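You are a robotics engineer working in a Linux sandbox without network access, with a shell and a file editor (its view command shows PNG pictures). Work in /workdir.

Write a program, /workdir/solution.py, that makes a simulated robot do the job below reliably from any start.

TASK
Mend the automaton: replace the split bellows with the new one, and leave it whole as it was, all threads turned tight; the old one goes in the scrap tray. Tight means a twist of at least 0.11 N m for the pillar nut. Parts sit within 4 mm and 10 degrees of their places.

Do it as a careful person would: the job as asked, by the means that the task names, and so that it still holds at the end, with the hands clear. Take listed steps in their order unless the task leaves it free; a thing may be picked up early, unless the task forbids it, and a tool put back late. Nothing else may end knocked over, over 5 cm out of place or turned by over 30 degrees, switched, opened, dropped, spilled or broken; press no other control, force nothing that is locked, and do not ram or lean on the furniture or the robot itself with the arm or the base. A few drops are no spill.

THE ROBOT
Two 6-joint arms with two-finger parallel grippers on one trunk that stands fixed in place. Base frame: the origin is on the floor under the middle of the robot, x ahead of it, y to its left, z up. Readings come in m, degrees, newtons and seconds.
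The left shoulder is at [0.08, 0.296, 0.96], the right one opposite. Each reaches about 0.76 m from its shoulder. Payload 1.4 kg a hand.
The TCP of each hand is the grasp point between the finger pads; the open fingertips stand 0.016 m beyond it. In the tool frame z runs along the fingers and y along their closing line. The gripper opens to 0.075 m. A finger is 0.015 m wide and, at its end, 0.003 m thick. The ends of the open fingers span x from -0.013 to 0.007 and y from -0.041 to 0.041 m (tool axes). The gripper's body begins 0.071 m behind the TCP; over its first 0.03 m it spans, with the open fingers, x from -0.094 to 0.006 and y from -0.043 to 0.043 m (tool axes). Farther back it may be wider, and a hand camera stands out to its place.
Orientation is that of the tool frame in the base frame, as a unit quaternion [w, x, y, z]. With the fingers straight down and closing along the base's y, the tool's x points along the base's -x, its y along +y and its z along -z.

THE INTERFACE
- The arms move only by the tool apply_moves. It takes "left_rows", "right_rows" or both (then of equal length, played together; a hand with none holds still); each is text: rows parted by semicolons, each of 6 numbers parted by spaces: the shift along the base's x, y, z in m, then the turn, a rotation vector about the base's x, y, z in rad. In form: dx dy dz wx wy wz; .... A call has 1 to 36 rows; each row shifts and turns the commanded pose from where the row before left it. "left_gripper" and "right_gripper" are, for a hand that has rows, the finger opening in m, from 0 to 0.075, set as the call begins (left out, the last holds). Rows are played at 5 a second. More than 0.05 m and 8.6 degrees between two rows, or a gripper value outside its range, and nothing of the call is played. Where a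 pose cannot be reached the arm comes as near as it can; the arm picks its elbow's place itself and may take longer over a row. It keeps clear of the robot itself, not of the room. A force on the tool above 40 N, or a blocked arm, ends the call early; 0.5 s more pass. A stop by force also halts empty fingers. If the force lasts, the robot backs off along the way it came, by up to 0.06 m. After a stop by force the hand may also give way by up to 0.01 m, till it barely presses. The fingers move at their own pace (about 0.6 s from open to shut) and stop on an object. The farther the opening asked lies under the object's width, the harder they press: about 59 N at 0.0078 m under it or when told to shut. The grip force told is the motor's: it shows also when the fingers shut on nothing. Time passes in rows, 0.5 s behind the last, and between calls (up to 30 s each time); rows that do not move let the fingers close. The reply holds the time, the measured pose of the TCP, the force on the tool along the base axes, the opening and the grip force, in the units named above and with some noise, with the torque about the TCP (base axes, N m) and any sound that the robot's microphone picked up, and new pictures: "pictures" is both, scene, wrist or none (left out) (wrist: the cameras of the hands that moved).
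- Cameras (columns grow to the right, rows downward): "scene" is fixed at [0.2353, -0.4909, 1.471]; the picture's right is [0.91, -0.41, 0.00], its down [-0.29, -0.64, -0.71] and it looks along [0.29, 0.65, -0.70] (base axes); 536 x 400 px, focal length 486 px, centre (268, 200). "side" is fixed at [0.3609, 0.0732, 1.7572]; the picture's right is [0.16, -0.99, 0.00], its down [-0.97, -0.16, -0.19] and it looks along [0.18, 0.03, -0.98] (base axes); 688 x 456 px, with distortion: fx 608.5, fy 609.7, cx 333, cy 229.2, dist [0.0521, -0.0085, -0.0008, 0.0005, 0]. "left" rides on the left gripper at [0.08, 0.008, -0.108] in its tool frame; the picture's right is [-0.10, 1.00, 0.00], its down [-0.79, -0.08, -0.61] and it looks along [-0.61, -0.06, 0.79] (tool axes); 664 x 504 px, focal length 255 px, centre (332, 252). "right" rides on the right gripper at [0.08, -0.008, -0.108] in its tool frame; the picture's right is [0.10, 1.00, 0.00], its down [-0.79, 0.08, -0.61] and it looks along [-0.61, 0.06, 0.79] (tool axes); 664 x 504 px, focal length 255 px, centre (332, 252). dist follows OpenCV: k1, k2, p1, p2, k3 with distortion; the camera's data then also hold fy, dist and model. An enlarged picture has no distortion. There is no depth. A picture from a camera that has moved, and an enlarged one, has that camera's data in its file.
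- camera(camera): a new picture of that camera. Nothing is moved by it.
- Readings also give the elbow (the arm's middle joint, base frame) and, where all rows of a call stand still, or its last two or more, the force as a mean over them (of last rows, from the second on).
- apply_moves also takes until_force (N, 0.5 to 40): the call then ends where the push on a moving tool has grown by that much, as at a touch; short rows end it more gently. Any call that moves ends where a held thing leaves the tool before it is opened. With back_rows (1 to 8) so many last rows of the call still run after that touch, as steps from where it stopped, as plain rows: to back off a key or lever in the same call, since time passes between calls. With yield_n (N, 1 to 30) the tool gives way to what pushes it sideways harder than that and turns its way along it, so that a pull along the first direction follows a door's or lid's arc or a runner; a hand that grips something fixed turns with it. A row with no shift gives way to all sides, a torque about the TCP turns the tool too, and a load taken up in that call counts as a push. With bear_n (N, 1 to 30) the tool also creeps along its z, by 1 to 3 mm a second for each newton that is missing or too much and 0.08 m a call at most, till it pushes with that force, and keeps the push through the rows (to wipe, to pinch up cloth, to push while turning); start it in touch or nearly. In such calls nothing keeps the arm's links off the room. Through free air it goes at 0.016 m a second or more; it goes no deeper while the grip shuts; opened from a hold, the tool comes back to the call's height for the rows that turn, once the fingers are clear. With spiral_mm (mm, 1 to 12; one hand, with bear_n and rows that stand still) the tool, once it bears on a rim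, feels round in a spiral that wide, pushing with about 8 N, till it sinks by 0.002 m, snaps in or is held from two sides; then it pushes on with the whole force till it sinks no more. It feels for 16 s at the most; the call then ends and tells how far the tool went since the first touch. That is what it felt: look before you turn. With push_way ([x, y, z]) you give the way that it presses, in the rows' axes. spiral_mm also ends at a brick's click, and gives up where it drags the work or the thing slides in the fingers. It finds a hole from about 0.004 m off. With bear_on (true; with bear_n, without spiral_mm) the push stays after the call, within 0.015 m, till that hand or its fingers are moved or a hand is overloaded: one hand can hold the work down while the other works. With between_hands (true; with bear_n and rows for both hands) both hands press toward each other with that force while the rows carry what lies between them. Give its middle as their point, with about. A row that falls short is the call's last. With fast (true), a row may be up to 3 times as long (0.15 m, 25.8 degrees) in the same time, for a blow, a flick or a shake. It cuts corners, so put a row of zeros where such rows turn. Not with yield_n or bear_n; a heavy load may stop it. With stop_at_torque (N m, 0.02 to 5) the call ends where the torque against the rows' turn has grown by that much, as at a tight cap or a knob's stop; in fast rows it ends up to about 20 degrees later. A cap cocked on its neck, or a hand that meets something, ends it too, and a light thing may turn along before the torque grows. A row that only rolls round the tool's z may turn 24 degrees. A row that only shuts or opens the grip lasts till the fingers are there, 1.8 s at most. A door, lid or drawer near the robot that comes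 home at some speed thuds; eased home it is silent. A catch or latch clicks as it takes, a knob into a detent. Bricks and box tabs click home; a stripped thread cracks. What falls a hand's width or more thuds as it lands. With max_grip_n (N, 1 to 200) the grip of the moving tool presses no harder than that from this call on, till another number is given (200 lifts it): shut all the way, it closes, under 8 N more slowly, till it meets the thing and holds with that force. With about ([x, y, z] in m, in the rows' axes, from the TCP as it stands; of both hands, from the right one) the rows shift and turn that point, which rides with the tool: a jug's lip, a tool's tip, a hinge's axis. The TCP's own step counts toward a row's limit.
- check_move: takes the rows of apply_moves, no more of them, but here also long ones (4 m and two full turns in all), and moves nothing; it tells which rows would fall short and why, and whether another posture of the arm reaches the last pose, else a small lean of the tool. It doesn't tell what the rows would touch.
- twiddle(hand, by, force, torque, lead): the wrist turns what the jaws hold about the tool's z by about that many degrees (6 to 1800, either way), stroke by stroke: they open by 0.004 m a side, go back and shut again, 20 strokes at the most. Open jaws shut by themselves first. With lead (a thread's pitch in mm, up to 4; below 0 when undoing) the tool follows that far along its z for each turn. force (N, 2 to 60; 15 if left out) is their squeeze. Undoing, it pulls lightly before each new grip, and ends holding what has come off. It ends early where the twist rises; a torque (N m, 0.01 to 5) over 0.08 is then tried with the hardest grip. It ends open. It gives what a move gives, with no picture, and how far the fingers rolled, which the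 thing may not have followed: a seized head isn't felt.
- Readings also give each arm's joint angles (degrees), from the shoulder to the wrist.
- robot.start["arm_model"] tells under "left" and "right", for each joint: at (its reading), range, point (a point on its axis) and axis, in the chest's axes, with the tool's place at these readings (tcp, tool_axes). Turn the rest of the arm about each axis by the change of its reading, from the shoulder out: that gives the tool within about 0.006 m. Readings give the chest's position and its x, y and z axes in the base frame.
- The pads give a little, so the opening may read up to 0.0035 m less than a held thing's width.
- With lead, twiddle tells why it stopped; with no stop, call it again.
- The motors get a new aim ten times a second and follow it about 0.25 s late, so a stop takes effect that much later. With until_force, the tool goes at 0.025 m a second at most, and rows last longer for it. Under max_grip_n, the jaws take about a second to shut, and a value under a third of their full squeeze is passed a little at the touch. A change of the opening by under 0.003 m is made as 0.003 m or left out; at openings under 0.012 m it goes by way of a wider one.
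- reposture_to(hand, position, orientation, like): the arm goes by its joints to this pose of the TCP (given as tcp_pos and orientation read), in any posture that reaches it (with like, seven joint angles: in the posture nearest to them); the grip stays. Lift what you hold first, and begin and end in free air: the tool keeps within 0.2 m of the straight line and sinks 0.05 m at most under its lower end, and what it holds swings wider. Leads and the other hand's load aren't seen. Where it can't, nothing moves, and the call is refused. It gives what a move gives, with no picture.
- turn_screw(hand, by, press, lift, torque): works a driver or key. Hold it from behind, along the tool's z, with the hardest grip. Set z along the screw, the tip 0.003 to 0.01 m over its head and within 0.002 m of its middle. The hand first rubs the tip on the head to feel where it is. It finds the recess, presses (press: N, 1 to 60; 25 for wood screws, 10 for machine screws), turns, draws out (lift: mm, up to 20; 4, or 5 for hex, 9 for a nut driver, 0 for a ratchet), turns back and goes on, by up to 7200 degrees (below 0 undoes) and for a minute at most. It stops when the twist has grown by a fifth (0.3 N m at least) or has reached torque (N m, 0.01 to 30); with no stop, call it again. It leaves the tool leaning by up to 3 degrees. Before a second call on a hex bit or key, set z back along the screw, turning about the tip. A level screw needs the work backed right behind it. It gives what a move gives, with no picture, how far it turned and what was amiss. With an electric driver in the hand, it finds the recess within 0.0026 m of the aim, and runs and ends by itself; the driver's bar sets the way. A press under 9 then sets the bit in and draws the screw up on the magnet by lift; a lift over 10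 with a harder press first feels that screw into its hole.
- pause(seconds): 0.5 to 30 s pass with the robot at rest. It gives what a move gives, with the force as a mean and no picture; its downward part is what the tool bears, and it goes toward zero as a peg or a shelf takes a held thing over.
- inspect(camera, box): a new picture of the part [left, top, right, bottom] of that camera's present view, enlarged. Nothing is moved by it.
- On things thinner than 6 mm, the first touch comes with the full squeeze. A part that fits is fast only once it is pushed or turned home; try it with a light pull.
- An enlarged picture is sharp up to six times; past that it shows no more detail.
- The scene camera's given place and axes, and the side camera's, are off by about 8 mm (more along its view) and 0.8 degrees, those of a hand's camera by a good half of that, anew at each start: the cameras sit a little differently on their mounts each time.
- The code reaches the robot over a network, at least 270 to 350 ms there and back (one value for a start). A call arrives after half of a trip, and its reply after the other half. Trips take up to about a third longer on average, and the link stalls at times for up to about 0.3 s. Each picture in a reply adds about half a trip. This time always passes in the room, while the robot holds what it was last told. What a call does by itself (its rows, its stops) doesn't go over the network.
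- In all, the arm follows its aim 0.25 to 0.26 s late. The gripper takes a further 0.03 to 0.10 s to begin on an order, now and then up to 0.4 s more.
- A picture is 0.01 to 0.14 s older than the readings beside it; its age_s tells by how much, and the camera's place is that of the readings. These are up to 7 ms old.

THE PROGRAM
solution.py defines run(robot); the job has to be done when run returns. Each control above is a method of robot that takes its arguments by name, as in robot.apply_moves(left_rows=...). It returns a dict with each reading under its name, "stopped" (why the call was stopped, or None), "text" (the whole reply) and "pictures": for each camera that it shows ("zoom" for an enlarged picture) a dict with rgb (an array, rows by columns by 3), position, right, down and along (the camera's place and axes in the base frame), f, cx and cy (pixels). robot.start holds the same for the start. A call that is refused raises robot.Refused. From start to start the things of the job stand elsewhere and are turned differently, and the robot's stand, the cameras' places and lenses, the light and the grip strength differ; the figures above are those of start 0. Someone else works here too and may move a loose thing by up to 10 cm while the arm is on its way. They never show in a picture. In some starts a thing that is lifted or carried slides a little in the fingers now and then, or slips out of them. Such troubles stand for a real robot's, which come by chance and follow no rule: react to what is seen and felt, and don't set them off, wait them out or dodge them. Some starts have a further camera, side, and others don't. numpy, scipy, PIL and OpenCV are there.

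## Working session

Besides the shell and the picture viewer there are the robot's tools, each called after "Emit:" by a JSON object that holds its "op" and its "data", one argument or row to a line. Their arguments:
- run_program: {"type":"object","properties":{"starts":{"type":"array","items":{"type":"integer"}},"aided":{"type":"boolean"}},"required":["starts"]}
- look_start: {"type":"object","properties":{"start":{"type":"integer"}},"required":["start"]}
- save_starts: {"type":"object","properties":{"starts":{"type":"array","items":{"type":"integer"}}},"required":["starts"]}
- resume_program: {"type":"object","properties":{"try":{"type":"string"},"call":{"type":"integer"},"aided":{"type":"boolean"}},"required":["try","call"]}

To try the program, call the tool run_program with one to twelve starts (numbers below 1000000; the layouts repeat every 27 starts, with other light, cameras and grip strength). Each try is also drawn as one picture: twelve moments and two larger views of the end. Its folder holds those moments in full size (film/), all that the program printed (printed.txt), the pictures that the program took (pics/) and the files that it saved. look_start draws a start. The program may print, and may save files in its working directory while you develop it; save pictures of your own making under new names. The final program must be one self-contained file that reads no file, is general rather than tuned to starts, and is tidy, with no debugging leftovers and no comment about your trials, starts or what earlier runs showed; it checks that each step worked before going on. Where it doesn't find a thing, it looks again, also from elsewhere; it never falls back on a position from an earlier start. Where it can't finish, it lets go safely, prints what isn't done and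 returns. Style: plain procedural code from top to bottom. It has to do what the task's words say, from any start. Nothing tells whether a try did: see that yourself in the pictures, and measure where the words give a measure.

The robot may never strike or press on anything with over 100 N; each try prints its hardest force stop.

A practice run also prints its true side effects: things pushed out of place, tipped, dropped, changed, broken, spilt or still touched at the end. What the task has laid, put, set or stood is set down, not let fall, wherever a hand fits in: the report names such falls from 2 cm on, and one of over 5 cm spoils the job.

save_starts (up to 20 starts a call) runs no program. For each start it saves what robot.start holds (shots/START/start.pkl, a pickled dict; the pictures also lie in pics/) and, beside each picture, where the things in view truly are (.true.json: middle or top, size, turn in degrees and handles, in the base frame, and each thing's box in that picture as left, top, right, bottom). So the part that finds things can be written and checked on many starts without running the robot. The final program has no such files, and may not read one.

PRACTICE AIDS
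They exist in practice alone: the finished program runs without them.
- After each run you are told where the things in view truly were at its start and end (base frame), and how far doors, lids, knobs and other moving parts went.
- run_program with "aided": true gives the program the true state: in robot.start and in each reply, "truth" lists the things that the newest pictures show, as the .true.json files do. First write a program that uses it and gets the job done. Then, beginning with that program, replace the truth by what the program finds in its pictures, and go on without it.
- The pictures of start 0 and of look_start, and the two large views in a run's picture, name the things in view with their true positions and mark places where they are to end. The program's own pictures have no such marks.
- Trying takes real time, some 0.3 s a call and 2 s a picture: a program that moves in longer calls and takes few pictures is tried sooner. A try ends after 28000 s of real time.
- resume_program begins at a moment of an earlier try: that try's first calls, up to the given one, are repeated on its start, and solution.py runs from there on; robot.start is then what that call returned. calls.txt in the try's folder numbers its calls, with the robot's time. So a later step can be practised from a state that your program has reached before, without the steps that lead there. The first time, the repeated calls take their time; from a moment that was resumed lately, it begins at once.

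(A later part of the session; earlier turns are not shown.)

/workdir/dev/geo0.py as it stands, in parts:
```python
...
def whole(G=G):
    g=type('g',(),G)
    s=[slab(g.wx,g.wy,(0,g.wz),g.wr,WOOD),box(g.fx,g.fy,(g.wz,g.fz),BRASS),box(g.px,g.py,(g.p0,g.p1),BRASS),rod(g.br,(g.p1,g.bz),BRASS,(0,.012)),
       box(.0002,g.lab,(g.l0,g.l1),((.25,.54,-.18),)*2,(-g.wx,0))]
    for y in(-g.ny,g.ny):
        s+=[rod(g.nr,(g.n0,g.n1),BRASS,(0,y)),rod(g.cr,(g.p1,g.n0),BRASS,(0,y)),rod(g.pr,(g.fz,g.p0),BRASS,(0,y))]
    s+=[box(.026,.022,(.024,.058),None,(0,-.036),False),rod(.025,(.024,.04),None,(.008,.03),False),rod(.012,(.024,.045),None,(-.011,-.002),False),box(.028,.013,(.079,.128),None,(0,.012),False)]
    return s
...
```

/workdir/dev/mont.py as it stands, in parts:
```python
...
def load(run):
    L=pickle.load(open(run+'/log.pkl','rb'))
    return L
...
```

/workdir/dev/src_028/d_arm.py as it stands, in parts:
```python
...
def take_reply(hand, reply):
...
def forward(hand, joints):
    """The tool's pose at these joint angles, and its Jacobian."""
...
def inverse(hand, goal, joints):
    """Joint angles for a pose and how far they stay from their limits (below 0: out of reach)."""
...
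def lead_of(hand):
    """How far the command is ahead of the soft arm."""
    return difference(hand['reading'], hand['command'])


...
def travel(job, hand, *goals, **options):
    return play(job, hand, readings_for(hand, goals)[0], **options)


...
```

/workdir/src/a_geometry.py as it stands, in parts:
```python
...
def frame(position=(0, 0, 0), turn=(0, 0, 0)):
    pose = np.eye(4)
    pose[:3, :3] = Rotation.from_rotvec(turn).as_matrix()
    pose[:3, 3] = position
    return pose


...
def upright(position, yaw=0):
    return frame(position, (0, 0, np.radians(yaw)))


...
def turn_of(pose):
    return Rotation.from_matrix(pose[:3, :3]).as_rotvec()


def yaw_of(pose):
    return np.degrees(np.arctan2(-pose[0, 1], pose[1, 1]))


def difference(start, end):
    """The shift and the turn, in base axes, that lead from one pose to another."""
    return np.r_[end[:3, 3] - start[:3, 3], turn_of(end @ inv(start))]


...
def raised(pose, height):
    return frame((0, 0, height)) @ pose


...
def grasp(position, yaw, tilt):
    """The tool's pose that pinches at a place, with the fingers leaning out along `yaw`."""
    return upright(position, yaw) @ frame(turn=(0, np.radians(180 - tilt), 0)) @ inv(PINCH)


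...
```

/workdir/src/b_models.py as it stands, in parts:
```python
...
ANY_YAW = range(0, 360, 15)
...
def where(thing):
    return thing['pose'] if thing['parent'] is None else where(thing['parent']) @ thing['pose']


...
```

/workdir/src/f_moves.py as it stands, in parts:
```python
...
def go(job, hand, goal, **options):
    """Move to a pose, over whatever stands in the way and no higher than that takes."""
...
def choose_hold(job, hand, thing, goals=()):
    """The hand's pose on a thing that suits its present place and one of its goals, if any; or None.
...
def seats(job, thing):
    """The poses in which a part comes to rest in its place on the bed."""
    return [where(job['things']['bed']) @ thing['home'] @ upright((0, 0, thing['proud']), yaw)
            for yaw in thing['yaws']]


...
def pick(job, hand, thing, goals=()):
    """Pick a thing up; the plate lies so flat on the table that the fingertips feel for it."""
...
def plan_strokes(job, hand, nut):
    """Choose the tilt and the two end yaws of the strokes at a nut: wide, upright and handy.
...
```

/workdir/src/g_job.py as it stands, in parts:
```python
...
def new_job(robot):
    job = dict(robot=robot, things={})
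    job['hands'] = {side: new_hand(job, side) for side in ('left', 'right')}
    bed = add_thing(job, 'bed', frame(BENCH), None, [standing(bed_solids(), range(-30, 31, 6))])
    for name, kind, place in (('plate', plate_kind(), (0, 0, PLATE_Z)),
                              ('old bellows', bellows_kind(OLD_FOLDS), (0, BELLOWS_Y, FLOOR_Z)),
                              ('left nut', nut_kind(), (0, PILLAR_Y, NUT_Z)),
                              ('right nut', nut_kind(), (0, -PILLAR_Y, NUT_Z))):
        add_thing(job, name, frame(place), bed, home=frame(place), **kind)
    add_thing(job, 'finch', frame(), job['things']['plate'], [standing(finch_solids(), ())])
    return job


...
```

```bash
cd /workdir && cat dev/mk.py; cat dev/t_plan.py | head -30; cat > dev/lib.py <<'E'
import pickle, numpy as np, glob, re
np.set_printoptions(precision=2, suppress=True, linewidth=200)
src=''.join(open(f).read()+'\n' for f in sorted(glob.glob('/workdir/src/*.py')))
exec(src)
def say(*a): print(*a)
def mm(T): return np.r_[T[:3, 3] * 1000, np.degrees(turn_of(T))]
def md(e): return np.r_[e[:3] * 1000, np.degrees(e[3:])]
def state(*a): pass
def tr(*a): pass
E
cat > dev/t_reach.py <<'E'
exec(open('/workdir/dev/lib.py').read())
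job=pickle.load(open('runs/034_start108/ck_2.pkl','rb'))
hand=job['hands']['left']
L=pickle.load(open('runs/034_start108/log.pkl','rb'))
E=np.array([md(difference(forward(hand,l['q'])[0],l['read'])) for l in L if l['side']=='left'])
print('fwd err',E.mean(0),E.std(0),abs(E).max(0))
print('lead',md(lead_of(hand)), hand['joints'])
def play(job,hand,commands,**k):
    q=hand['joints']
    for c in commands:
        q,room=inverse(hand,c,q); print(mm(c).round(0),'yaw %.0f'%yaw_of(c),q.round(1),round(room,1))
    raise SystemExit
plate=job['things']['plate']
pick(job,hand,plate)
E
python3 dev/t_reach.py
```

```text
"""mk.py [experiment.py|-] [checkpoint.pkl] -> solution.py ; mk.py final -> tidy build"""
import sys,glob,base64,zlib,subprocess
src=''.join(open(f).read() for f in sorted(glob.glob('/workdir/src/*.py')))
a=sys.argv[1:]
if a and a[0]=='final':
    src=''.join(l for l in src.splitlines(True) if not l.rstrip().endswith('#dev'))
else:
    if a and a[0]!='-': src+=open(a[0]).read()
    if len(a)>1: src+='\nSTATE=%r\n'%base64.b64encode(zlib.compress(open(a[1],'rb').read()))
    src+='\n'+open('/workdir/dev/hooks.py').read()
open('/workdir/solution.py','w').write(src)
subprocess.run(['python3','-c','import solution'],cwd='/workdir')
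import sys,pickle,glob,time; sys.path.insert(0,'/workdir')
import solution as S
from solution import *
S.say=lambda *a:print(*a,end=' ')
for st in sys.argv[1:]:
    job=pickle.load(open(f'/workdir/runs/{st}/ck_0.pkl','rb'))
    print(st,where(job['things']['bed'])[:2,3].round(2),end=' ')
    for n in ('left nut','right nut'):
        t=time.time(); plan_strokes(job,job['hands']['left'],job['things'][n])
    print('%.1f s'%(time.time()-t))
fwd err [ 0.01  0.07  0.04 -0.01  0.    0.  ] [0.24 0.29 0.25 0.05 0.06 0.06] [0.64 0.8  0.57 0.14 0.13 0.14]
lead [-3.48  2.36 -4.34 -0.14  0.3   0.09] [36.2 71.4 32.9 57.4 94.1 -1.9]
HOLD plate yaw 88 tilt 20 ease 1
  go height 0.155
[509. -12. 859.  52. 153.  -2.] yaw -37 [36.2 67.4 27.5 66.7 94.1 -2. ] 11.5
[495.  -2. 918.  52. 153.  -2.] yaw -37 [36.2 63.3 21.9 76.4 94.1 -2. ] 5.9
[483.  30. 918.  32. 162.   3.] yaw -22 [34.1 59.1 29.5 78.5 97.6 11. ] 9.5
[477.  57. 917.  10. 169.   6.] yaw -6 [31.1 60.7 26.3 85.7 98.5 23.7] 2.3
[464.  86. 916. -13. 174.   8.] yaw 9 [27.3 55.  37.9 85.  97.1 35.7] 3.0
[457. 109. 914. -37. 175.   7.] yaw 24 [23.  51.9 44.7 85.4 94.  47. ] 2.6
[ 457.  129.  911.   60. -166.   -4.] yaw 39 [18.2 49.6 50.2 84.8 89.7 57.8] 3.2
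[ 472.  143.  909.   80. -153.    1.] yaw 55 [13.5 50.3 50.2 84.8 84.6 68.5] 3.2
[ 503.  154.  908.   98. -138.    7.] yaw 71 [ 9.2 54.1 44.9 85.2 79.2 79.8] 2.8
[ 529.  169.  905.  115. -121.   15.] yaw 87 [ 5.2 51.9 50.9 78.  74.2 92. ] 10.0
[ 529.  169.  896.  115. -121.   15.] yaw 87 [ 5.2 51.9 52.9 76.  74.2 92. ] 12.0
[ 529.  169.  888.  115. -121.   15.] yaw 87 [ 5.2 52.  54.7 74.1 74.2 92. ] 13.9
```

```bash
cd /workdir && cat dev/e18.py | head -20; cat > dev/e19.py <<'E'

# ---- reach probe
def rows_to(hand, pose):
    return ' '.join('%.6f' % v for v in difference(hand['command'], pose))
def run(robot):
    job = new_job(robot)
    L, R = job['hands']['left'], job['hands']['right']
    travel(job, R, grasp((.3, -.33, 1.), 0, 10), rest=1)
    def at(q): return forward(L, np.array(q, float))[0]
    mid = at([36.2, 40, 60, 62, 94.1, -2])
    play(job, L, [mid], rest=2); say('mid', L['joints'], mm(L['reading']))
    base = at([36.2, 58, 32, 71.5, 94.1, -2])
    play(job, L, [base], rest=2); say('base', L['joints'], mm(L['reading']), md(lead_of(L)))
    for e in (30, 26, 24, 22, 20, 18, 16, 14):
        p = at([36.2, 58 + (32 - e) / 2, e, 71.5 + (32 - e) / 2, 94.1, -2])
        say(e, mm(p), robot.check_move(left_rows=rows_to(L, p))['text'][:400])
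    for e in (28, 24, 22, 20, 18):
        p = at([36.2, 58 + (32 - e) / 2, e, 71.5 + (32 - e) / 2, 94.1, -2])
        play(job, L, [p], rest=2); say('go', e, L['joints'], md(lead_of(L)))
    play(job, L, [base], rest=2); say('base', L['joints'], mm(L['reading']), md(lead_of(L)))
    low = at([36.2, 67.4, 27.5, 66.7, 94.1, -2.]); high = at([36.2, 63.3, 21.9, 76.4, 94.1, -2.])
    play(job, L, [low], rest=2); say('low', L['joints'], mm(L['reading']), md(lead_of(L)))
    say(robot.check_move(left_rows=rows_to(L, high))['text'][:400])
    play(job, L, [high], rest=2); say('high', L['joints'], mm(L['reading']), md(lead_of(L)))
    out = frame((.004, -.003, .002)) @ high
    play(job, L, [out], rest=2); say('out', L['joints'], mm(L['reading']), md(lead_of(L))); say(L['reply']['text'])
    for k in range(4):
        p = frame((-.004, .003, 0)) @ L['command']
        say(robot.check_move(left_rows=rows_to(L, p))['text'][:400])
        play(job, L, [p], rest=2); say('in', L['joints'], mm(L['reading']), md(lead_of(L)))
    play(job, L, [mid], rest=2); say('mid', L['joints'], mm(L['reading']), md(lead_of(L)))
E
python3 dev/mk.py dev/e19.py
```

```text
# ---- probe the nut at the top of its thread
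def peek(job, hand, tag):
    r = job['robot'].inspect(camera='left', box=[200, 150, 464, 350])
    state(job, hand, tag)
    say('      T', [(t['centre'], t['yaw'], t['tilt']) for t in r['truth'] if 'centre' in t and t['name'] in ('pillar nut', 'movement bed')])
def probe(job, hand, nut):
    set_rise(nut, THREAD)
    peek(job, hand, 'begin')
    look_again(job, hand, nut)
    set_rise(nut, THREAD)
    begin_strokes(job, hand, nut)
    start, end = nut['ends']
    swing(job, hand, nut, start, nut['opening'])
    peek(job, hand, 'start')
    set_fingers(job, hand, 0, 30)
    peek(job, hand, 'shut')
    for yaw in np.arange(start, end, 8)[1:]:
        travel(job, hand, where(nut) @ on_nut(nut, yaw), rest=2)
        peek(job, hand, 'ccw')
```

Emit:
{"op": "run_program", "data": {
  "starts": [108],
  "aided": true
}}

```text
start 108: the program ran to its end; ended at 34 s after 30 calls; force stops 0; side effects: none; picture: runs/035_start108/film.png
truly, at the start (base frame, m): great wheel middle [0.538, 0.17, 0.772], turned -90.0 degrees; song pinion middle [0.519, 0.139, 0.774], turned -90.0 degrees; new bellows middle [0.635, 0.173, 0.765], turned 129.0 degrees; top plate middle [0.53, 0.14, 0.809], turned -90.0 degrees; pillar nut middle [0.53, 0.202, 0.811], turned -90.0 degrees; pillar nut middle [0.53, 0.078, 0.811], turned -90.0 degrees; clockwork finch middle [0.531, 0.152, 0.837], turned -90.0 degrees; split bellows middle [0.53, 0.104, 0.789], turned -90.0 degrees; scrap top [0.476, -0.131, 0.744], turned -54.0 degrees; scrap tray middle [0.476, -0.131, 0.751], turned -54.0 degrees; movement bed middle [0.53, 0.14, 0.779], turned -90.0 degrees; finch rest middle [0.554, 0.423, 0.749], turned -87.0 degrees
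truly, at the end (base frame, m): great wheel middle [0.538, 0.17, 0.772], turned -90.0 degrees; song pinion middle [0.519, 0.139, 0.774], turned -90.0 degrees; new bellows middle [0.635, 0.173, 0.765], turned 129.0 degrees; top plate middle [0.53, 0.14, 0.809], turned -90.0 degrees; pillar nut middle [0.53, 0.202, 0.811], turned -90.0 degrees; pillar nut middle [0.53, 0.078, 0.811], turned -90.0 degrees; clockwork finch middle [0.531, 0.152, 0.837], turned -90.0 degrees; split bellows middle [0.53, 0.104, 0.789], turned -90.0 degrees; scrap top [0.476, -0.131, 0.744], turned -54.0 degrees; movement bed middle [0.53, 0.14, 0.779], turned -90.0 degrees; scrap tray middle [0.476, -0.131, 0.751], turned -54.0 degrees; finch rest middle [0.554, 0.423, 0.749], turned -87.0 degrees
```

```bash
cd /workdir && cut -c1-420 runs/035_start108/log.txt
```

```text
mid [36.  39.8 60.6 62.1 93.9 -2.1] [448.5   33.3  936.    52.21 153.51  -2.13]
base [36.2 57.2 32.8 71.2 94.1 -2. ] [489.9    2.4  921.8   51.71 152.34  -2.28] [ 0.29 -0.76 -3.3   0.14  0.2  -0.03]
30 [491.26   0.86 918.84  51.84 152.55  -2.2 ] every row is in reach
26 [493.05  -0.45 919.33  51.84 152.55  -2.2 ] every row is in reach
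24 [493.77  -0.98 919.49  51.84 152.55  -2.2 ] every row is in reach
22 [494.37  -1.42 919.58  51.84 152.55  -2.2 ] every row is in reach
20 [494.86  -1.78 919.61  51.84 152.55  -2.2 ] every row is in reach
18 [495.23  -2.05 919.59  51.84 152.55  -2.2 ] every row is in reach
16 [495.48  -2.24 919.5   51.84 152.55  -2.2 ] every row is in reach
14 [495.62  -2.34 919.34  51.84 152.55  -2.2 ] every row is in reach
go 28 [36.2 59.  29.6 72.8 94.2 -2. ] [ 0.81 -1.14 -1.78  0.03  0.24 -0.05]
go 24 [36.2 60.9 25.5 74.8 94.3 -2. ] [ 0.27 -0.68 -2.81 -0.06  0.4   0.07]
go 22 [36.2 62.1 23.4 75.7 94.3 -2. ] [-0.23 -0.72 -1.52 -0.06  0.4   0.07]
go 20 [36.3 63.1 21.2 76.8 94.3 -2. ] [-0.24 -0.18 -2.49  0.05  0.36  0.09]
go 18 [36.3 64.2 19.1 77.9 94.3 -2. ] [-0.17 -0.05 -2.51  0.05  0.36  0.09]
base [36.2 58.5 32.1 71.6 94.1 -2. ] [489.3    2.6  913.4   51.95 153.24  -1.97] [ 0.89 -0.96  5.1  -0.37 -0.6  -0.1 ]
low [36.2 66.2 29.8 65.7 94.2 -1.9] [507.8  -11.1  859.5   51.82 152.67  -2.12] [ 1.47 -1.23 -0.65 -0.02 -0.   -0.05]
every row is in reach
high [36.2 62.5 24.2 74.9 94.2 -2. ] [494.7   -1.8  914.5   51.82 152.67  -1.96] [ 0.06  0.09  2.95 -0.13  0.03 -0.07]
STOP None ["left hand out of reach, approached as far as the arm can: row 1 (row 1: the arm can't take that pose from this posture; short by 0.004 m and 0.0 degrees)"]
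out [36.2 64.3 19.5 77.3 94.3 -2. ] [496.5   -2.8  919.6   51.67 152.24  -2.12] [ 0.06  0.09  2.95 -0.13  0.03 -0.07]
time_s: 25.2
left_tcp_pos: [0.4965, -0.0028, 0.9196]
left_orientation: [0.167, 0.317, 0.934, -0.013]
left_force: [-0.8, 0.2, -0.4]
left_torque: [0.04, -0.05, 0.0]
left_finger_gap: 0.0749
left_grasp_force: 0.1
left_joint angles: [36.2, 64.3, 0.0, 19.5, 77.3, 94.3, -2.0]
left_elbow: [0.268, 0.1479, 1.0739]
left hand out of reach, approached as far as the arm can: row 1 (row 1: the arm can't take that pose from this posture; short by 0.004 m and 0.0 degrees)
right_tcp_pos: [0.2971, -0.3319, 1.0071]
right_orientation: [0.086, 0.003, 0.996, -0.002]
right_force: [1.4, -0.8, 0.5]
right_torque: [-0.03, -0.03, 0.0]
right_finger_gap: 0.0749
right_grasp_force: 0.1
right_joint angles: [-7.1, -6.3, 0.0, 103.4, 73.1, 89.1, -6.7]
right_elbow: [0.0509, -0.2991, 1.222]
left joints allow a turn about the tool's z of: [20.0, -20.0]
chest position: [0.0, -0.0001, 0.96]
chest axes: [[1.0, 0.0, 0.0], [0.0, 1.0, 0.0], [0.0, 0.0, 1.0]]
every row is in reach
in [36.2 59.8 29.8 72.5 94.1 -2. ] [491.4    1.3  912.6   51.92 153.13  -1.8 ] [ 1.16 -1.01  9.95 -0.63 -0.77 -0.13]
every row is in reach
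in [36.1 56.4 35.9 69.6 94.  -1.9] [487.6    4.3  914.6   51.88 153.02  -2.13] [ 0.96 -1.01  7.95 -0.38 -0.74 -0.09]
every row is in reach
in [36.1 53.8 40.5 67.5 93.9 -1.9] [483.7    7.4  915.3   51.69 152.96  -2.29] [ 0.86 -1.11  7.25 -0.22 -0.67 -0.18]
every row is in reach
in [36.1 51.2 45.7 65.1 93.8 -1.9] [478.1   11.   914.2   51.95 153.23  -2.29] [ 2.46 -1.71  8.35 -0.35 -0.99 -0.07]
mid [36.1 40.6 60.7 61.4 94.  -2. ] [450.5   31.9  929.7   52.2  153.66  -1.81] [-0.33 -0.97  7.4  -0.35 -0.61 -0.04]
END wall 20
```

```bash
cd /workdir && grep -n " lag " runs/034_start108/log.txt | sed -E 's/ +/ /g' | cut -c1-130 | head -70; grep -n "STOP" runs/034_start108/log.txt | head -3 | cut -c1-100
```

```text
47: round t 121.4 pinch [-0.5 62.2 75.4] yaw -0 lag [-0. -1.8 -0.1] F [-3.7, 0.8, -0.2] Tz -0.01 gap 0.0324 thing [ 0. 62. 64.3 -0
144: lift t 387.9 pinch [ 3.5 63.9 86.2] yaw 50 lag [-3.5 -1.8 1. ] F [-1.1, 1.0, -3.5] Tz -0.04 gap 0.0222 thing [ 0.8 60.7 75.4 
145: lift t 389.8 pinch [ 2.2 64.3 96.7] yaw 48 lag [-2.1 -1.8 0.2] F [-0.6, 0.0, -0.4] Tz 0.01 gap 0.0222 thing [-0.7 61.1 85.9 -
146: lift t 391.4 pinch [ 4.1 63.9 104.7] yaw 48 lag [-2.6 -1.4 -0.5] F [-1.3, -0.4, -1.4] Tz 0.0 gap 0.0222 thing [ 1.3 60.8 93.9
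147: lift t 393.1 pinch [ 3.1 64.2 110.3] yaw 48 lag [-2. -1.3 1.5] F [1.9, -0.2, -1.0] Tz -0.01 gap 0.0222 thing [ 0.4 61.1 99.4 
152: sink t 403.8 pinch [ 10.5 154.8 31.3] yaw 47 lag [-3. 0.3 -4.5] F [1.4, -0.7, -1.1] Tz -0.01 gap 0.0222 thing [ 5.9 150.2 20.
153: sink t 404.9 pinch [ 10.3 154. 29.9] yaw 47 lag [-3.3 1.2 -4.9] F [8.4, -1.0, -2.6] Tz -0.04 gap 0.0222 thing [ 5.7 149.3 18.
154: sink t 405.9 pinch [ 9.2 155.8 27.2] yaw 47 lag [-2.7 -0.2 -4.2] F [0.9, 0.1, -0.6] Tz 0.01 gap 0.0222 thing [ 4.6 151.2 16.2
155: sink t 406.9 pinch [ 10.1 155.5 26.8] yaw 47 lag [-3.5 -0.2 -5.8] F [-0.3, 0.8, 0.3] Tz 0.02 gap 0.0222 thing [ 5.5 150.8 15.
156: sink t 407.9 pinch [ 9.4 156. 24.6] yaw 47 lag [-3.2 -0.9 -5.6] F [-0.8, -0.1, 2.4] Tz 0.03 gap 0.0222 thing [ 4.8 151.4 13.6
157: sink t 409.0 pinch [ 9.6 155.2 23. ] yaw 47 lag [-3.5 -0.5 -6. ] F [1.1, -0.6, -0.2] Tz 0.01 gap 0.0222 thing [ 5.1 150.6 12.
158: sink t 410.0 pinch [ 9.1 155.3 21.3] yaw 47 lag [-3.2 -0.8 -6.3] F [-0.8, 0.6, -0.1] Tz 0.04 gap 0.0222 thing [ 4.6 150.7 10.
159: sink t 411.0 pinch [ 8.7 154.5 18.2] yaw 48 lag [-2.8 -0. -5.3] F [4.3, 0.8, 0.0] Tz -0.06 gap 0.0222 thing [ 4.2 149.9 7.2 0
160: sink t 412.0 pinch [ 8.2 155.2 15.4] yaw 48 lag [-2.2 -0.5 -4.5] F [-2.2, 0.8, 0.5] Tz 0.01 gap 0.0222 thing [ 3.6 150.6 4.4 
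161: sink t 413.1 pinch [ 8.6 155.2 13.7] yaw 47 lag [-2.2 -0.6 -4.8] F [-2.6, -0.3, 0.5] Tz 0.02 gap 0.0222 thing [ 4. 150.6 2.7 
162: sink t 414.1 pinch [ 8.4 155.5 11.5] yaw 47 lag [-1.8 -1. -4.6] F [-2.6, -0.9, 1.0] Tz 0.01 gap 0.0222 thing [ 3.8 150.9 0.5 
163: sink t 415.2 pinch [ 8.9 155.8 11.6] yaw 47 lag [-2. -1.5 -6.7] F [1.2, -0.9, 1.5] Tz -0.01 gap 0.0222 thing [ 4.3 151.2 0.6 
164: sink t 416.2 pinch [ 9.1 154.6 11.8] yaw 47 lag [-2.1 -0.6 -8.9] F [6.9, 0.8, 1.8] Tz 0.0 gap 0.0222 thing [ 4.5 150. 0.8 0.2
165: sink t 417.2 pinch [ 9.3 155.7 11.4] yaw 47 lag [ -2.4 -1.6 -10.5] F [-4.3, 0.1, 1.7] Tz 0.0 gap 0.0222 thing [ 4.7 151. 0.4 
166: sink t 418.3 pinch [ 9.4 155.4 11.4] yaw 47 lag [ -2.6 -1.6 -12.5] F [-2.0, -0.3, 3.1] Tz 0.0 gap 0.0222 thing [ 4.8 150.8 0.
167: open t 421.0 pinch [ 12.3 155.8 14.8] yaw 48 lag [-2.9 -0.4 -4.4] F [-0.5, -0.1, 0.0] Tz -0.04 gap 0.0324 thing [ 7.5 150.8 3
182: round t 466.5 pinch [ -0.3 -62.4 75.7] yaw -35 lag [-3.2 -1.8 -5.8] F [1.9, -0.1, 0.7] Tz 0.01 gap 0.0324 thing [ -0. -62. 64
381: lift t 995.1 pinch [ 1.8 -62.1 86. ] yaw -35 lag [-2.1 0.5 1.1] F [0.0, 0.3, -0.8] Tz -0.02 gap 0.0222 thing [ 0.4 -61.1 75.9
382: lift t 996.9 pinch [ 2.6 -61.7 96.2] yaw -35 lag [-2.6 0.2 0.2] F [1.1, 0.2, -1.3] Tz -0.01 gap 0.0222 thing [ 1.2 -60.7 86.1
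383: lift t 998.5 pinch [ 2. -61.8 102.7] yaw -35 lag [-2.5 -0.1 0.9] F [-0.3, 0.0, -1.8] Tz -0.04 gap 0.0222 thing [ 0.6 -60.7 92
384: lift t 1000.4 pinch [ 1.6 -60.8 111. ] yaw -35 lag [-2.1 -1.4 1.3] F [-0.2, 0.0, -1.1] Tz 0.01 gap 0.0222 thing [ 0.1 -59.8 1
389: sink t 1010.4 pinch [ -21. -150.7 25.6] yaw -35 lag [-2.7 -1.7 -0.2] F [4.7, -3.3, -0.6] Tz -0.02 gap 0.0222 thing [ -23. -14
390: sink t 1011.5 pinch [ -20.6 -151. 24.7] yaw -35 lag [-3.7 -2. -1.2] F [3.3, -2.2, -0.8] Tz -0.01 gap 0.0222 thing [ -22.6 -14
391: sink t 1012.5 pinch [ -21.8 -151.5 22.3] yaw -35 lag [-3.3 -1.9 -0.8] F [-8.7, 7.1, 0.4] Tz -0.06 gap 0.0222 thing [ -23.9 -1
392: sink t 1013.5 pinch [ -23.2 -151.7 20.1] yaw -35 lag [-2.3 -2. -0.4] F [1.9, -1.3, -0.8] Tz -0.06 gap 0.0222 thing [ -25.2 -1
393: sink t 1014.5 pinch [ -22.2 -152.3 19.6] yaw -35 lag [-2.9 -1.7 -1.8] F [2.8, -2.1, -0.5] Tz -0.03 gap 0.0222 thing [ -24.2 -
394: sink t 1015.7 pinch [ -21.6 -153.5 18.9] yaw -35 lag [-3.5 -0.5 -3.2] F [-4.0, 3.4, 0.7] Tz 0.05 gap 0.0222 thing [ -23.5 -15
395: sink t 1016.7 pinch [ -21.3 -152. 17.6] yaw -35 lag [-4. -1.6 -3.8] F [8.9, -6.7, -1.6] Tz -0.05 gap 0.0222 thing [ -23.2 -15
396: sink t 1017.7 pinch [ -22.5 -152.8 14.8] yaw -35 lag [-3.2 -0.9 -3. ] F [-0.3, -0.5, 0.7] Tz -0.01 gap 0.0222 thing [ -24.4 -
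397: sink t 1018.8 pinch [ -22.3 -152.7 15. ] yaw -35 lag [-3.3 -0.9 -5.3] F [3.5, -2.1, -0.8] Tz 0.0 gap 0.0222 thing [ -24.2 -15
398: sink t 1019.8 pinch [ -22. -153.1 14.2] yaw -35 lag [-3.6 -0.4 -6.5] F [1.6, -0.8, 0.0] Tz 0.02 gap 0.0222 thing [ -23.9 -151
399: sink t 1020.8 pinch [ -22.3 -151.6 10.7] yaw -35 lag [-3.5 -1.5 -4.8] F [7.1, -5.5, -1.2] Tz 0.01 gap 0.0222 thing [ -24.2 -1
400: sink t 1021.9 pinch [ -22.9 -154.4 9.6] yaw -35 lag [-2.9 0.9 -5.9] F [-10.8, 7.9, 2.0] Tz -0.05 gap 0.0222 thing [ -24.9 -15
401: sink t 1023.0 pinch [ -21.6 -153.5 9.6] yaw -35 lag [-3.8 0.7 -7.9] F [-0.7, -0.2, 0.2] Tz 0.0 gap 0.0222 thing [ -23.6 -152.
402: sink t 1024.0 pinch [ -21.4 -153.3 9.3] yaw -35 lag [-4.4 0.9 -9.6] F [2.0, -1.1, 2.0] Tz -0.02 gap 0.0222 thing [ -23.3 -151
403: open t 1026.7 pinch [ -17.4 -154.8 13.5] yaw -35 lag [-3.6 1.3 -5.5] F [-3.3, 1.5, 0.1] Tz 0.02 gap 0.0324 thing [ -20.1 -152
451: round t 1103.2 pinch [-1.3 32.1 65.5] yaw 90 lag [-3.7 4.4 0.2] F [4.8, 0.2, 0.1] Tz -0.02 gap 0.062 thing [-0.7 0.6 61.5 0.2
452: closed t 1105.0 pinch [ 0.2 32.8 65.8] yaw 90 lag [-5.2 3.9 -0.2] F [-0.3, -0.4, -0.2] Tz -0.02 gap 0.0456 thing [-0.7 0.6 61
453: lift t 1106.8 pinch [-1. 33.1 66.3] yaw 91 lag [-3.9 3.5 7.3] F [0.4, -0.7, -2.0] Tz 0.0 gap 0.0456 thing [-0.8 0.9 61.9 0.2 
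454: lift t 1108.9 pinch [-1. 33.5 73. ] yaw 90 lag [-2.7 2.8 15.9] F [1.3, -0.6, -3.4] Tz -0.06 gap 0.0456 thing [-1.1 1.4 68.2 0
455: lift t 1111.1 pinch [-3. 34.1 90.9] yaw 91 lag [ 0.5 1.5 14.5] F [2.1, -0.3, -3.1] Tz 0.0 gap 0.0456 thing [-2.9 2. 86.1 0.9 
456: lift t 1112.7 pinch [-0.7 34.9 96.6] yaw 90 lag [ 1.4 -0.7 15.6] F [0.7, -0.4, -3.6] Tz 0.01 gap 0.0456 thing [-0.5 2.8 91.9 
461: sink t 1124.2 pinch [-130.2 36.1 20.6] yaw 91 lag [-0.5 -2. 6.8] F [-0.1, 0.0, -2.4] Tz -0.01 gap 0.0456 thing [-130.1 5.1 15
462: sink t 1125.3 pinch [-130.5 35.8 19.3] yaw 91 lag [-0.3 -1.7 6.1] F [-0.6, -0.1, -1.1] Tz -0.03 gap 0.0456 thing [-130.2 4.8 
463: sink t 1126.3 pinch [-130.4 36. 17. ] yaw 90 lag [-0.3 -1.8 6.3] F [0.0, 0.5, -1.4] Tz 0.0 gap 0.0456 thing [-130.4 5. 11.9 0
464: sink t 1127.3 pinch [-129.8 36.4 16.5] yaw 90 lag [-0.8 -2. 4.8] F [-0.6, 1.4, -2.4] Tz 0.07 gap 0.0456 thing [-129.8 5.3 11.
465: sink t 1128.3 pinch [-131.2 36.6 12.7] yaw 90 lag [ 0.5 -2.2 6.5] F [-1.0, -0.6, -1.7] Tz -0.01 gap 0.0456 thing [-131.2 5.6 
466: sink t 1129.4 pinch [-130.1 36.2 11.3] yaw 90 lag [-0.2 -2. 6. ] F [0.6, -0.3, -0.7] Tz -0.01 gap 0.0456 thing [-130.1 5.2 6.
467: sink t 1130.4 pinch [-130. 37.2 9.5] yaw 90 lag [-0.4 -3. 5.8] F [-0.4, -0.7, 1.3] Tz 0.03 gap 0.0456 thing [-129.9 6.2 4.5 0
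468: sink t 1131.5 pinch [-129.9 36.2 9.6] yaw 90 lag [-0.6 -2.4 3.7] F [-0.9, 0.4, -0.5] Tz -0.03 gap 0.0456 thing [-129.8 5.2 4.
469: sink t 1132.5 pinch [-129.8 36.4 9.5] yaw 90 lag [-0.8 -2.6 1.8] F [-2.5, 0.5, 1.6] Tz 0.09 gap 0.0456 thing [-129.7 5.4 4.7 
470: sink t 1133.5 pinch [-129.9 35.7 9.5] yaw 90 lag [-0.8 -2. -0.2] F [-1.4, 0.0, 2.3] Tz 0.07 gap 0.0456 thing [-129.9 4.7 4.6 
471: open t 1135.8 pinch [-125.8 34. 10.7] yaw 90 lag [-4.1 1.7 -2.2] F [-2.5, 1.6, 1.9] Tz -0.02 gap 0.0616 thing [-129.9 4.7 5.2
492: round t 1189.2 pinch [ 1. -36.1 67.5] yaw 30 lag [-5. -2.3 -4.7] F [-2.1, -1.5, 1.2] Tz -0.06 gap 0.0222 thing [ 0. -36. 24. 
493: closed t 1190.4 pinch [ 1.1 -35.6 68. ] yaw 30 lag [-5. -2.7 -5.2] F [2.0, 0.8, 1.0] Tz 0.0 gap 0.0055 thing [ 0. -36. 24. -0
494: lift t 1192.2 pinch [ 0.7 -36.5 68.7] yaw 30 lag [-4.8 -2. 2.1] F [0.7, -0.5, -1.0] Tz 0.02 gap 0.0055 thing [ -0.4 -37.2 24.
495: lift t 1194.2 pinch [ -3.1 -40.2 77.3] yaw 30 lag [-0.7 2.2 8.6] F [0.2, 0.0, -1.5] Tz -0.01 gap 0.0055 thing [ -5.2 -41.9 33
496: lift t 1196.3 pinch [ 0.4 -35.8 91.4] yaw 30 lag [-0. 2.4 9.2] F [0.6, 1.2, -0.8] Tz 0.02 gap 0.0055 thing [ -0.8 -36.3 47.4 
497: lift t 1198.1 pinch [ 0.9 -35.2 101.4] yaw 30 lag [0.1 2. 7.9] F [0.5, -0.8, -1.2] Tz 0.02 gap 0.0055 thing [ 0.2 -35.6 57.4 
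502: sink t 1213.7 pinch [ -50.7 -269.9 62.1] yaw 21 lag [-0.5 -0. -0.4] F [-1.2, -0.1, -0.2] Tz 0.01 gap 0.0055 thing [ -52.1 -27
503: sink t 1214.7 pinch [ -49.1 -270.9 60.7] yaw 21 lag [-2.1 0.9 -0.9] F [-0.7, -0.2, 3.4] Tz -0.04 gap 0.0055 thing [ -50.2 -27
504: sink t 1215.8 pinch [ -50.7 -269.5 57.8] yaw 21 lag [-1.2 -0.2 -0.1] F [2.0, 0.4, -0.6] Tz 0.0 gap 0.0055 thing [ -52. -270. 
505: sink t 1216.8 pinch [ -49.7 -269.5 55.8] yaw 21 lag [-2.2 -0.4 0. ] F [-0.3, -0.6, 1.7] Tz 0.0 gap 0.0055 thing [ -50.8 -270.
506: sink t 1217.8 pinch [ -49.3 -269.5 54.6] yaw 21 lag [-3.1 -0.6 -0.8] F [0.5, 0.0, 0.7] Tz -0.03 gap 0.0055 thing [ -50.3 -270
507: sink t 1218.8 pinch [ -51.4 -270.9 51.4] yaw 21 lag [-1.6 0.5 0.4] F [0.6, -0.1, 2.8] Tz -0.05 gap 0.0055 thing [ -52.5 -271.
409:STOP None ["left hand out of reach, approached as far as the arm can: row 6 (row 6: the arm can'
412:STOP None ["left hand out of reach, approached as far as the arm can: row 1 (row 1: the arm can'
414:STOP None ["left hand out of reach, approached as far as the arm can: row 1 (row 1: the arm can'
```

```bash
cd /workdir
cat > dev/t_reach.py <<'E'
import sys
exec(open('/workdir/dev/lib.py').read().replace("exec(src)","exec(re.sub(r'low.2. = \\S+','low[2] = LOW',src))"))
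from multiprocessing import Pool
def one(run):
    global LOW, say
    res=[]
    for LOW in (16,30):
        out=[]
        say=lambda *a: out.append(' '.join(map(str,a)).replace('HOLD ','').replace('PLAN','').replace('bellows','b').replace(' ease 1',''))
        job=pickle.load(open(run+'/ck_0.pkl','rb')); T=job['things']; L,R=job['hands']['left'],job['hands']['right']
        for n in ('left nut','right nut'):
            try: plan_strokes(job,L,T[n])
            except Mishap as m: out.append('FAIL '+n)
        try:
            job=pickle.load(open(run+'/ck_2.pkl','rb')); T=job['things']; L,R=job['hands']['left'],job['hands']['right']
            if choose_hold(job,L,T['plate']) is None: out.append('FAIL plate')
            job=pickle.load(open(run+'/ck_4.pkl','rb')); T=job['things']; L,R=job['hands']['left'],job['hands']['right']
            if choose_hold(job,L,T['new bellows'],seats(job,T['new bellows'])) is None: out.append('FAIL new')
            o=T['old bellows']; o.update(pose=o['home'],parent=T['bed'])
            if choose_hold(job,R,o,[where(T['tray'])@upright((0,0,.004),y) for y in ANY_YAW]) is None: out.append('FAIL old')
        except FileNotFoundError: pass
        res.append(re.sub(r'\.? +',' ',' | '.join(out)))
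    return run[5:]+' '+str(where(T['bed'])[:2,3])+'\n   '+res[0]+('\n   '+res[1] if res[1]!=res[0] else '')
runs={int(r.split('start')[1])%27:r for r in sorted(glob.glob('runs/028_*')+glob.glob('runs/034_*'))}
with Pool(8) as p:
    for r in p.map(one,list(runs.values())): print(r)
E
nproc; time OMP_NUM_THREADS=1 python3 dev/t_reach.py
```

```text
2
034_start108 [0.54 0.14]
    [ 1 362 15 -60 50.] | [ 1 273 20 -90 -35.] | plate yaw 88 tilt 20 | new b yaw 7 tilt 30 | old b yaw 28 tilt 35
    [ 1 362 15 -60 50.] | [ 1 256 20 -80 -35.] | plate yaw 88 tilt 20 | new b yaw -8 tilt 30 | old b yaw 28 tilt 40
034_start136 [0.43 0.03]
    [ 1 358 15 -55 55.] | [ 1 327 15 -115 -35.] | plate yaw -92 tilt 0 | new b yaw -14 tilt 30 | old b yaw 43 tilt 20
028_start110 [0.43 0.04]
    [ 1 358 15 -55 55.] | [ 1 327 15 -115 -35.] | plate yaw -92 tilt 0 | new b yaw 16 tilt 20 | old b yaw 43 tilt 20
034_start138 [0.43 0.14]
    [ 1 362 15 -60 50.] | [ 1 314 15 -105 -35.] | plate yaw -92 tilt 0 | new b yaw -27 tilt 20 | old b yaw 43 tilt 20
028_start112 [0.53 0.14]
    [ 1 362 15 -60 50.] | [ 1 301 15 -95 -35.] | plate yaw -90 tilt 10 | new b yaw -24 tilt 20 | old b yaw 30 tilt 35
    [ 1 362 15 -60 50.] | [ 1 281 20 -95 -35.] | plate yaw -90 tilt 10 | new b yaw -24 tilt 20 | old b yaw 30 tilt 40
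028_start114 [0.43 0.09]
    [ 1 359 15 -55 55.] | [ 1 321 15 -110 -35.] | plate yaw -90 tilt 0 | new b yaw -5 tilt 20 | old b yaw 45 tilt 20
028_start118 [0.44 0.09]
    [ 1 359 15 -55 55.] | [ 1 321 15 -110 -35.] | plate yaw -92 tilt 0 | new b yaw -47 tilt 20 | old b yaw 43 tilt 20
034_start120 [0.54 0.11]
    [ 1 361 15 -60 50.] | [ 1 216 30 -85 -40.] | plate yaw 91 tilt 20 | new b yaw -28 tilt 40 | old b yaw 31 tilt 30
    [ 1 361 15 -60 50.] | [ 1 206 30 -80 -40.] | plate yaw 91 tilt 20 | new b yaw -28 tilt 40 | old b yaw 31 tilt 30
028_start121 [0.43 0.09]
    [ 1 359 15 -55 55.] | [ 1 321 15 -110 -35.] | plate yaw -90 tilt 0 | new b yaw -25 tilt 20 | old b yaw 45 tilt 20
028_start125 [0.48 0.08]
    [ 1 360 15 -60 50.] | [ 1 321 15 -110 -35.] | plate yaw -88 tilt 0 | new b yaw 1 tilt 25 | old b yaw 47 tilt 25
    [ 1 360 15 -60 50.] | [ 1 321 15 -110 -35.] | plate yaw -88 tilt 0 | new b yaw 16 tilt 30 | old b yaw 47 tilt 25
028_start126 [0.48 0.04]
    [ 1 359 15 -60 50.] | [ 1 276 20 -90 -35.] | plate yaw 90 tilt 20 | new b yaw 9 tilt 20 | old b yaw 30 tilt 20
    [ 1 359 15 -60 50.] | [ 1 263 25 -95 -35.] | plate yaw 90 tilt 20 | new b yaw 9 tilt 20 | old b yaw 30 tilt 20
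028_start127 [0.48 0.04]
    [ 1 358 15 -60 50.] | [ 1 297 20 -105 -35.] | plate yaw -87 tilt 10 | new b yaw 27 tilt 20 | old b yaw 33 tilt 20
    [ 1 358 15 -60 50.] | [ 1 284 20 -95 -35.] | plate yaw -87 tilt 10 | new b yaw 27 tilt 20 | old b yaw 33 tilt 20
034_start113 [0.48 0.08]
    [ 1 360 15 -60 50.] | [ 1 321 15 -110 -35.] | plate yaw -90 tilt 0 | new b yaw -13 tilt 20 | old b yaw 45 tilt 25
034_start115 [0.53 0.09]
    [ 1 361 15 -60 50.] | [ 1 246 25 -85 -35.] | plate yaw 90 tilt 20 | new b yaw -7 tilt 20 | old b yaw 30 tilt 30
    [ 1 361 15 -60 50.] | [ 1 227 25 -75 -35.] | plate yaw 90 tilt 20 | new b yaw -7 tilt 20 | old b yaw 30 tilt 30
034_start116 [0.42 0.08]
    [ 1 354 15 -55 50.] | [ 1 328 15 -115 -35.] | plate yaw -84 tilt 0 | new b yaw 31 tilt 20 | old b yaw 51 tilt 20
034_start117 [0.53 0.04]
    [ 1 358 15 -55 55.] | [ 1 217 30 -85 -40.] | plate yaw 92 tilt 20 | new b yaw -22 tilt 20 | old b yaw 32 tilt 25
    [ 1 358 15 -55 55.] | [ 1 207 30 -80 -40.] | plate yaw 92 tilt 20 | new b yaw -22 tilt 25 | old b yaw 32 tilt 25
034_start119 [0.53 0.08]
    [ 1 360 15 -60 50.] | [ 1 262 25 -95 -35.] | plate yaw 90 tilt 20 | new b yaw -42 tilt 20 | old b yaw 30 tilt 30
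    [ 1 360 15 -60 50.] | [ 1 254 25 -90 -35.] | plate yaw 90 tilt 20 | new b yaw -42 tilt 20 | old b yaw 30 tilt 35
034_start122 [0.54 0.09]
    [ 1 360 15 -55 55.] | [ 1 237 25 -80 -35.] | plate yaw 87 tilt 20 | new b yaw 20 tilt 20 | old b yaw 42 tilt 30
    [ 1 360 15 -55 55.] | [ 1 226 25 -75 -35.] | plate yaw 87 tilt 20 | new b yaw 20 tilt 20 | old b yaw 27 tilt 35
034_start123 [0.43 0.03]
    [ 1 354 15 -55 50.] | [ 1 328 15 -115 -35.] | plate yaw -91 tilt 0 | new b yaw 37 tilt 20 | old b yaw 44 tilt 20
034_start124 [0.48 0.04]
    [ 1 358 15 -55 55.] | [ 1 290 20 -100 -35.] | plate yaw -90 tilt 10 | new b yaw 28 tilt 20 | old b yaw 30 tilt 20
    [ 1 358 15 -55 55.] | [ 1 276 20 -90 -35.] | plate yaw 90 tilt 20 | new b yaw 28 tilt 20 | old b yaw 30 tilt 20
real	5m6.538s
user	9m32.049s
sys	0m24.313s
```

```bash
cd /workdir && cat > dev/e19.py <<'E'

# ---- reach probe
def run(robot):
    job = pickle.loads(zlib.decompress(base64.b64decode(STATE))); job['robot'] = robot
    L, R = job['hands']['left'], job['hands']['right']
    target, pose0, joints0, reading0 = L['command'], L['pose'], L['joints'], L['reading']
    for h in (L, R): take_reply(h, robot.start); h['command'] = h['reading']
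    travel(job, R, grasp((.3, -.33, 1.), 0, 10), rest=1)
    mid = forward(L, np.array([36.2, 40, 60, 62, 94.1, -2]))[0]
    play(job, L, [mid, raised(target, .03), target], gap=.032, rest=2); say('at', L['joints'], mm(L['reading']), md(lead_of(L)))
    L.update(pose=pose0, joints=joints0, reading=reading0)
    class Spy:
        def __getattr__(s, k):
            def f(**kw):
                r = getattr(robot, k)(**kw); say(k, kw); say(r['text']); return r
            return f
    job['robot'] = Spy()
    plate = job['things']['plate']; hold = choose_hold(job, L, plate)
    try: go(job, L, where(plate) @ raised(hold, .08), gap=plate['opening'])
    except Mishap as m: say(m)
E
python3 dev/mk.py dev/e19.py runs/034_start108/ck_2.pkl
```

```text
(no output)
```

Emit:
{"op": "run_program", "data": {
  "starts": [108],
  "aided": true
}}

```text
start 108: the program ran to its end; ended at 43 s after 3 calls; force stops 0; side effects: none; picture: runs/036_start108/film.png
truly, at the start (base frame, m): great wheel middle [0.538, 0.17, 0.772], turned -90.0 degrees; song pinion middle [0.519, 0.139, 0.774], turned -90.0 degrees; new bellows middle [0.635, 0.173, 0.765], turned 129.0 degrees; top plate middle [0.53, 0.14, 0.809], turned -90.0 degrees; pillar nut middle [0.53, 0.202, 0.811], turned -90.0 degrees; pillar nut middle [0.53, 0.078, 0.811], turned -90.0 degrees; clockwork finch middle [0.531, 0.152, 0.837], turned -90.0 degrees; split bellows middle [0.53, 0.104, 0.789], turned -90.0 degrees; scrap top [0.476, -0.131, 0.744], turned -54.0 degrees; scrap tray middle [0.476, -0.131, 0.751], turned -54.0 degrees; movement bed middle [0.53, 0.14, 0.779], turned -90.0 degrees; finch rest middle [0.554, 0.423, 0.749], turned -87.0 degrees
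truly, at the end (base frame, m): great wheel middle [0.538, 0.17, 0.772], turned -90.0 degrees; song pinion middle [0.519, 0.139, 0.774], turned -90.0 degrees; new bellows middle [0.635, 0.173, 0.765], turned 129.0 degrees; top plate middle [0.53, 0.14, 0.809], turned -90.0 degrees; pillar nut middle [0.53, 0.202, 0.811], turned -90.0 degrees; pillar nut middle [0.53, 0.078, 0.811], turned -90.0 degrees; clockwork finch middle [0.531, 0.152, 0.837], turned -90.0 degrees; split bellows middle [0.53, 0.104, 0.789], turned -90.0 degrees; scrap top [0.476, -0.131, 0.744], turned -54.0 degrees; movement bed middle [0.53, 0.14, 0.779], turned -90.0 degrees; finch rest middle [0.554, 0.423, 0.749], turned -87.0 degrees; automaton leaflet middle [0.828, 0.276, 0.873], turned -76.0 degrees; scrap tray middle [0.476, -0.131, 0.751], turned -54.0 degrees
```

```bash
cd /workdir && cut -c1-620 runs/036_start108/log.txt | grep -v "^right\|^chest"
```

```text
at [36.2 69.6 37.1 55.2 94.2 -1.9] [513.6  -15.3  798.1   51.84 152.92  -1.96] [-0.38 -0.14 -2.04 -0.32  0.11  0.04]
HOLD plate yaw 88 tilt 20 ease 1
  go height 0.155
apply_moves {'left_gripper': 0.062, 'left_rows': '-0.001343 0.001099 0.020988 0.000911 -0.001758 -0.000579;-0.001343 0.001099 0.020988 0.000911 -0.001758 -0.000579;-0.001343 0.001099 0.020988 0.000911 -0.001758 -0.000579;-0.004801 0.003516 0.019504 -0.000059 0.000024 -0.000094;-0.004801 0.003516 0.019504 -0.000059 0.000024 -0.000094;-0.004801 0.003516 0.019504 -0.000059 0.000024 -0.000094;-0.003908 0.010527 0.000043 0.012963 0.020215 0.090140;-0.003908 0.010527 0.000043 0.012963 0.020215 0.090140;-0.003908 0.010527 0.000043 0.012963 0.020215 0.090140;-0.002145 0.008918 -0.000072 0.005597 0.023105 0.090042;-0.0021
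time_s: 43.1
left_tcp_pos: [0.528, 0.1685, 0.8866]
left_orientation: [-0.106, -0.68, 0.721, -0.083]
left_force: [2.0, -0.5, 0.5]
left_torque: [0.04, 0.0, 0.0]
left_finger_gap: 0.0624
left_grasp_force: 0.1
left_joint angles: [5.4, 52.2, 0.0, 54.5, 74.3, 74.5, 91.9]
left_elbow: [0.2869, 0.2791, 1.122]
left joints allow a turn about the tool's z of: [40.0, -20.0]
END wall 49
```

```bash
cd /workdir && python3 - <<'E'
import re,glob
for r in sorted(glob.glob('runs/034_*'))[:9]+sorted(glob.glob('runs/028_*'))[:4]:
    out=[]
    for l in open(r+'/log.txt'):
        if l.startswith('STOP') : 
            if not out or out[-1]!='S': out.append('S')
        if l.startswith(' round'):
            out.append(','.join('%.0f'%float(v) for v in re.search(r'lag \[(.*?)\]',l).group(1).split()))
    print(r[5:],' | '.join(out))
E
grep -n "SW l" runs/034_start108/log.txt | sed -E 's/ +/ /g' | sed -n '1,14p' | cut -c1-150
```

```text
034_start108 -0,-2,-0 | -3,-2,-6 | S | -4,4,0 | -5,-2,-5 | S | -9,8,-6 | S
034_start113 -1,-1,-4 | -2,-0,-3 | -2,-3,-4 | -2,-0,-4 | -8,-3,-7 | -1,-4,-1 | -1,-3,-4 | -2,-4,-7 | S | -2,-1,-1 | 1,-0,3 | S
034_start115 0,-1,-2 | 1,1,-2 | -0,-2,2 | -0,-2,-0 | -3,-2,-5 | -4,-1,-2 | -1,-2,1 | -3,0,2 | S | 3,-2,-1 | 1,-0,-2 | S
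034_start116 -2,-1,3 | -2,-0,0 | -2,3,-2 | 0,-1,-3 | -2,4,-3 | -2,4,-2 | -3,2,-1 | -3,4,-0 | S | -2,1,-5 | 0,1,-3 | S
034_start117 -1,0,-2 | 0,-1,0 | -1,-2,-0 | -0,-1,-1 | -1,-2,-3 | -0,-3,-0 | 2,-4,3 | -1,-3,-2 | S | 0,-0,-0 | -0,-1,-2 | S
034_start119 -1,-2,3 | 0,-1,5 | 1,-1,8 | -1,-0,-3 | -1,-2,2 | -0,0,4 | 0,2,7 | -0,1,4 | S | -1,3,-2 | -3,1,-1 | S
034_start120 -1,-1,-2 | -2,-2,-3 | 4,1,5 | -2,1,-2 | -1,2,-4 | 2,1,-1 | 2,3,-2 | 3,2,-1 | S | -1,-2,-1 | -2,-1,-0 | S
034_start122 0,1,-2 | 3,2,1 | 1,3,-2 | -3,-3,-6 | 1,3,-3 | 0,4,-1 | S
034_start123 -2,-2,-2 | 2,-0,4 | 0,-0,2 | -0,0,-3 | -1,0,-1 | 2,2,1 | 1,2,1 | -0,1,-3 | S | -1,-1,1 | -0,0,-1 | S
028_start108 -0,1,-1 | S | 0,-1,1 | -1,-2,-2 | 2,3,1 | -4,1,-8 | -0,-1,0 | -1,-1,-1 | 1,-0,-1 | S | -1,1,-2 | 1,2,-2 | S
028_start109 -1,-0,-4 | 1,-0,3 | 1,1,2 | 0,0,-2 | -3,3,-4 | -1,4,-1 | -2,2,-2 | -1,3,-3 | S | -1,1,-1 | 2,0,3 | S
028_start110 -0,-0,-1 | -0,-1,0 | 2,0,4 | -4,-3,-1 | -1,1,-1 | 0,3,-2 | 1,-0,2 | -1,2,-3 | S | 4,1,3 | 2,1,2 | S
028_start111 -1,-1,-0 | -1,-1,-1 | -1,-1,-2 | 1,1,2 | -1,-1,-4 | -1,1,-1 | -2,1,-2 | -2,0,-2 | S | -0,0,1 | 0,2,-1 | S
48: SW l open yaw -60 off [0.7 1. 0.5] F [-5. 0.1 0.1] Tz 0.02 gap 0.0324 rise 0.00 t 123.7
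49: SW l settled yaw -60 off [0.8 0.5 0.1] F [1.1 0.2 0.7] Tz 0.04 gap 0.0324 rise 0.00 t 124.7
51: SW l open yaw 50 off [ 0.4 -0.7 1.5] F [-2.6 0.9 0.2] Tz -0.02 gap 0.0324 rise 0.00 t 128.8
52: SW l settled yaw 50 off [ 0.4 -0.7 1.5] F [-2.6 0.9 0.2] Tz -0.02 gap 0.0324 rise 0.00 t 128.8
54: SW l open yaw 0 off [ 0.2 0.1 -3. ] F [ 3.6 -0.4 0. ] Tz 0.01 gap 0.0324 rise 0.00 t 131.8
55: SW l settled yaw 0 off [-0.4 -0.1 -1.8] F [ 2.6 -0.6 0.3] Tz -0.03 gap 0.0324 rise 0.00 t 133.9
59: SW l open yaw -60 off [0.9 1.3 0.7] F [ 9.9 -2.4 0. ] Tz 0.04 gap 0.0324 rise 0.00 t 138.2
60: SW l settled yaw -60 off [-0.5 -0.8 -1.5] F [-1.5 1.8 -0.5] Tz 0.0 gap 0.0324 rise 0.00 t 142.3
61: SW l shut yaw 50 off [-0.2 0.4 -1.4] F [0.7 0.5 0.7] Tz -0.01 gap 0.0226 rise 0.00 t 146.8
62: SW l open yaw -60 off [0.8 2. 1.7] F [ 8.1 -2.7 0.5] Tz 0.07 gap 0.0328 rise 0.24 t 149.8
63: SW l settled yaw -60 off [-0.2 -0.4 -0.8] F [-3.2 0.7 -0.1] Tz 0.01 gap 0.0328 rise 0.24 t 150.8
64: SW l shut yaw 50 off [-0.5 0.1 -0.9] F [-5.7 2.1 -1.2] Tz -0.05 gap 0.0238 rise 0.24 t 154.8
65: SW l open yaw -60 off [1.1 0.3 1.7] F [-3. 0.1 -0.8] Tz 0.01 gap 0.032 rise 0.49 t 158.1
66: SW l settled yaw -60 off [0.4 0.8 0.6] F [-2.2 0.5 0.3] Tz 0.04 gap 0.032 rise 0.49 t 159.1
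```

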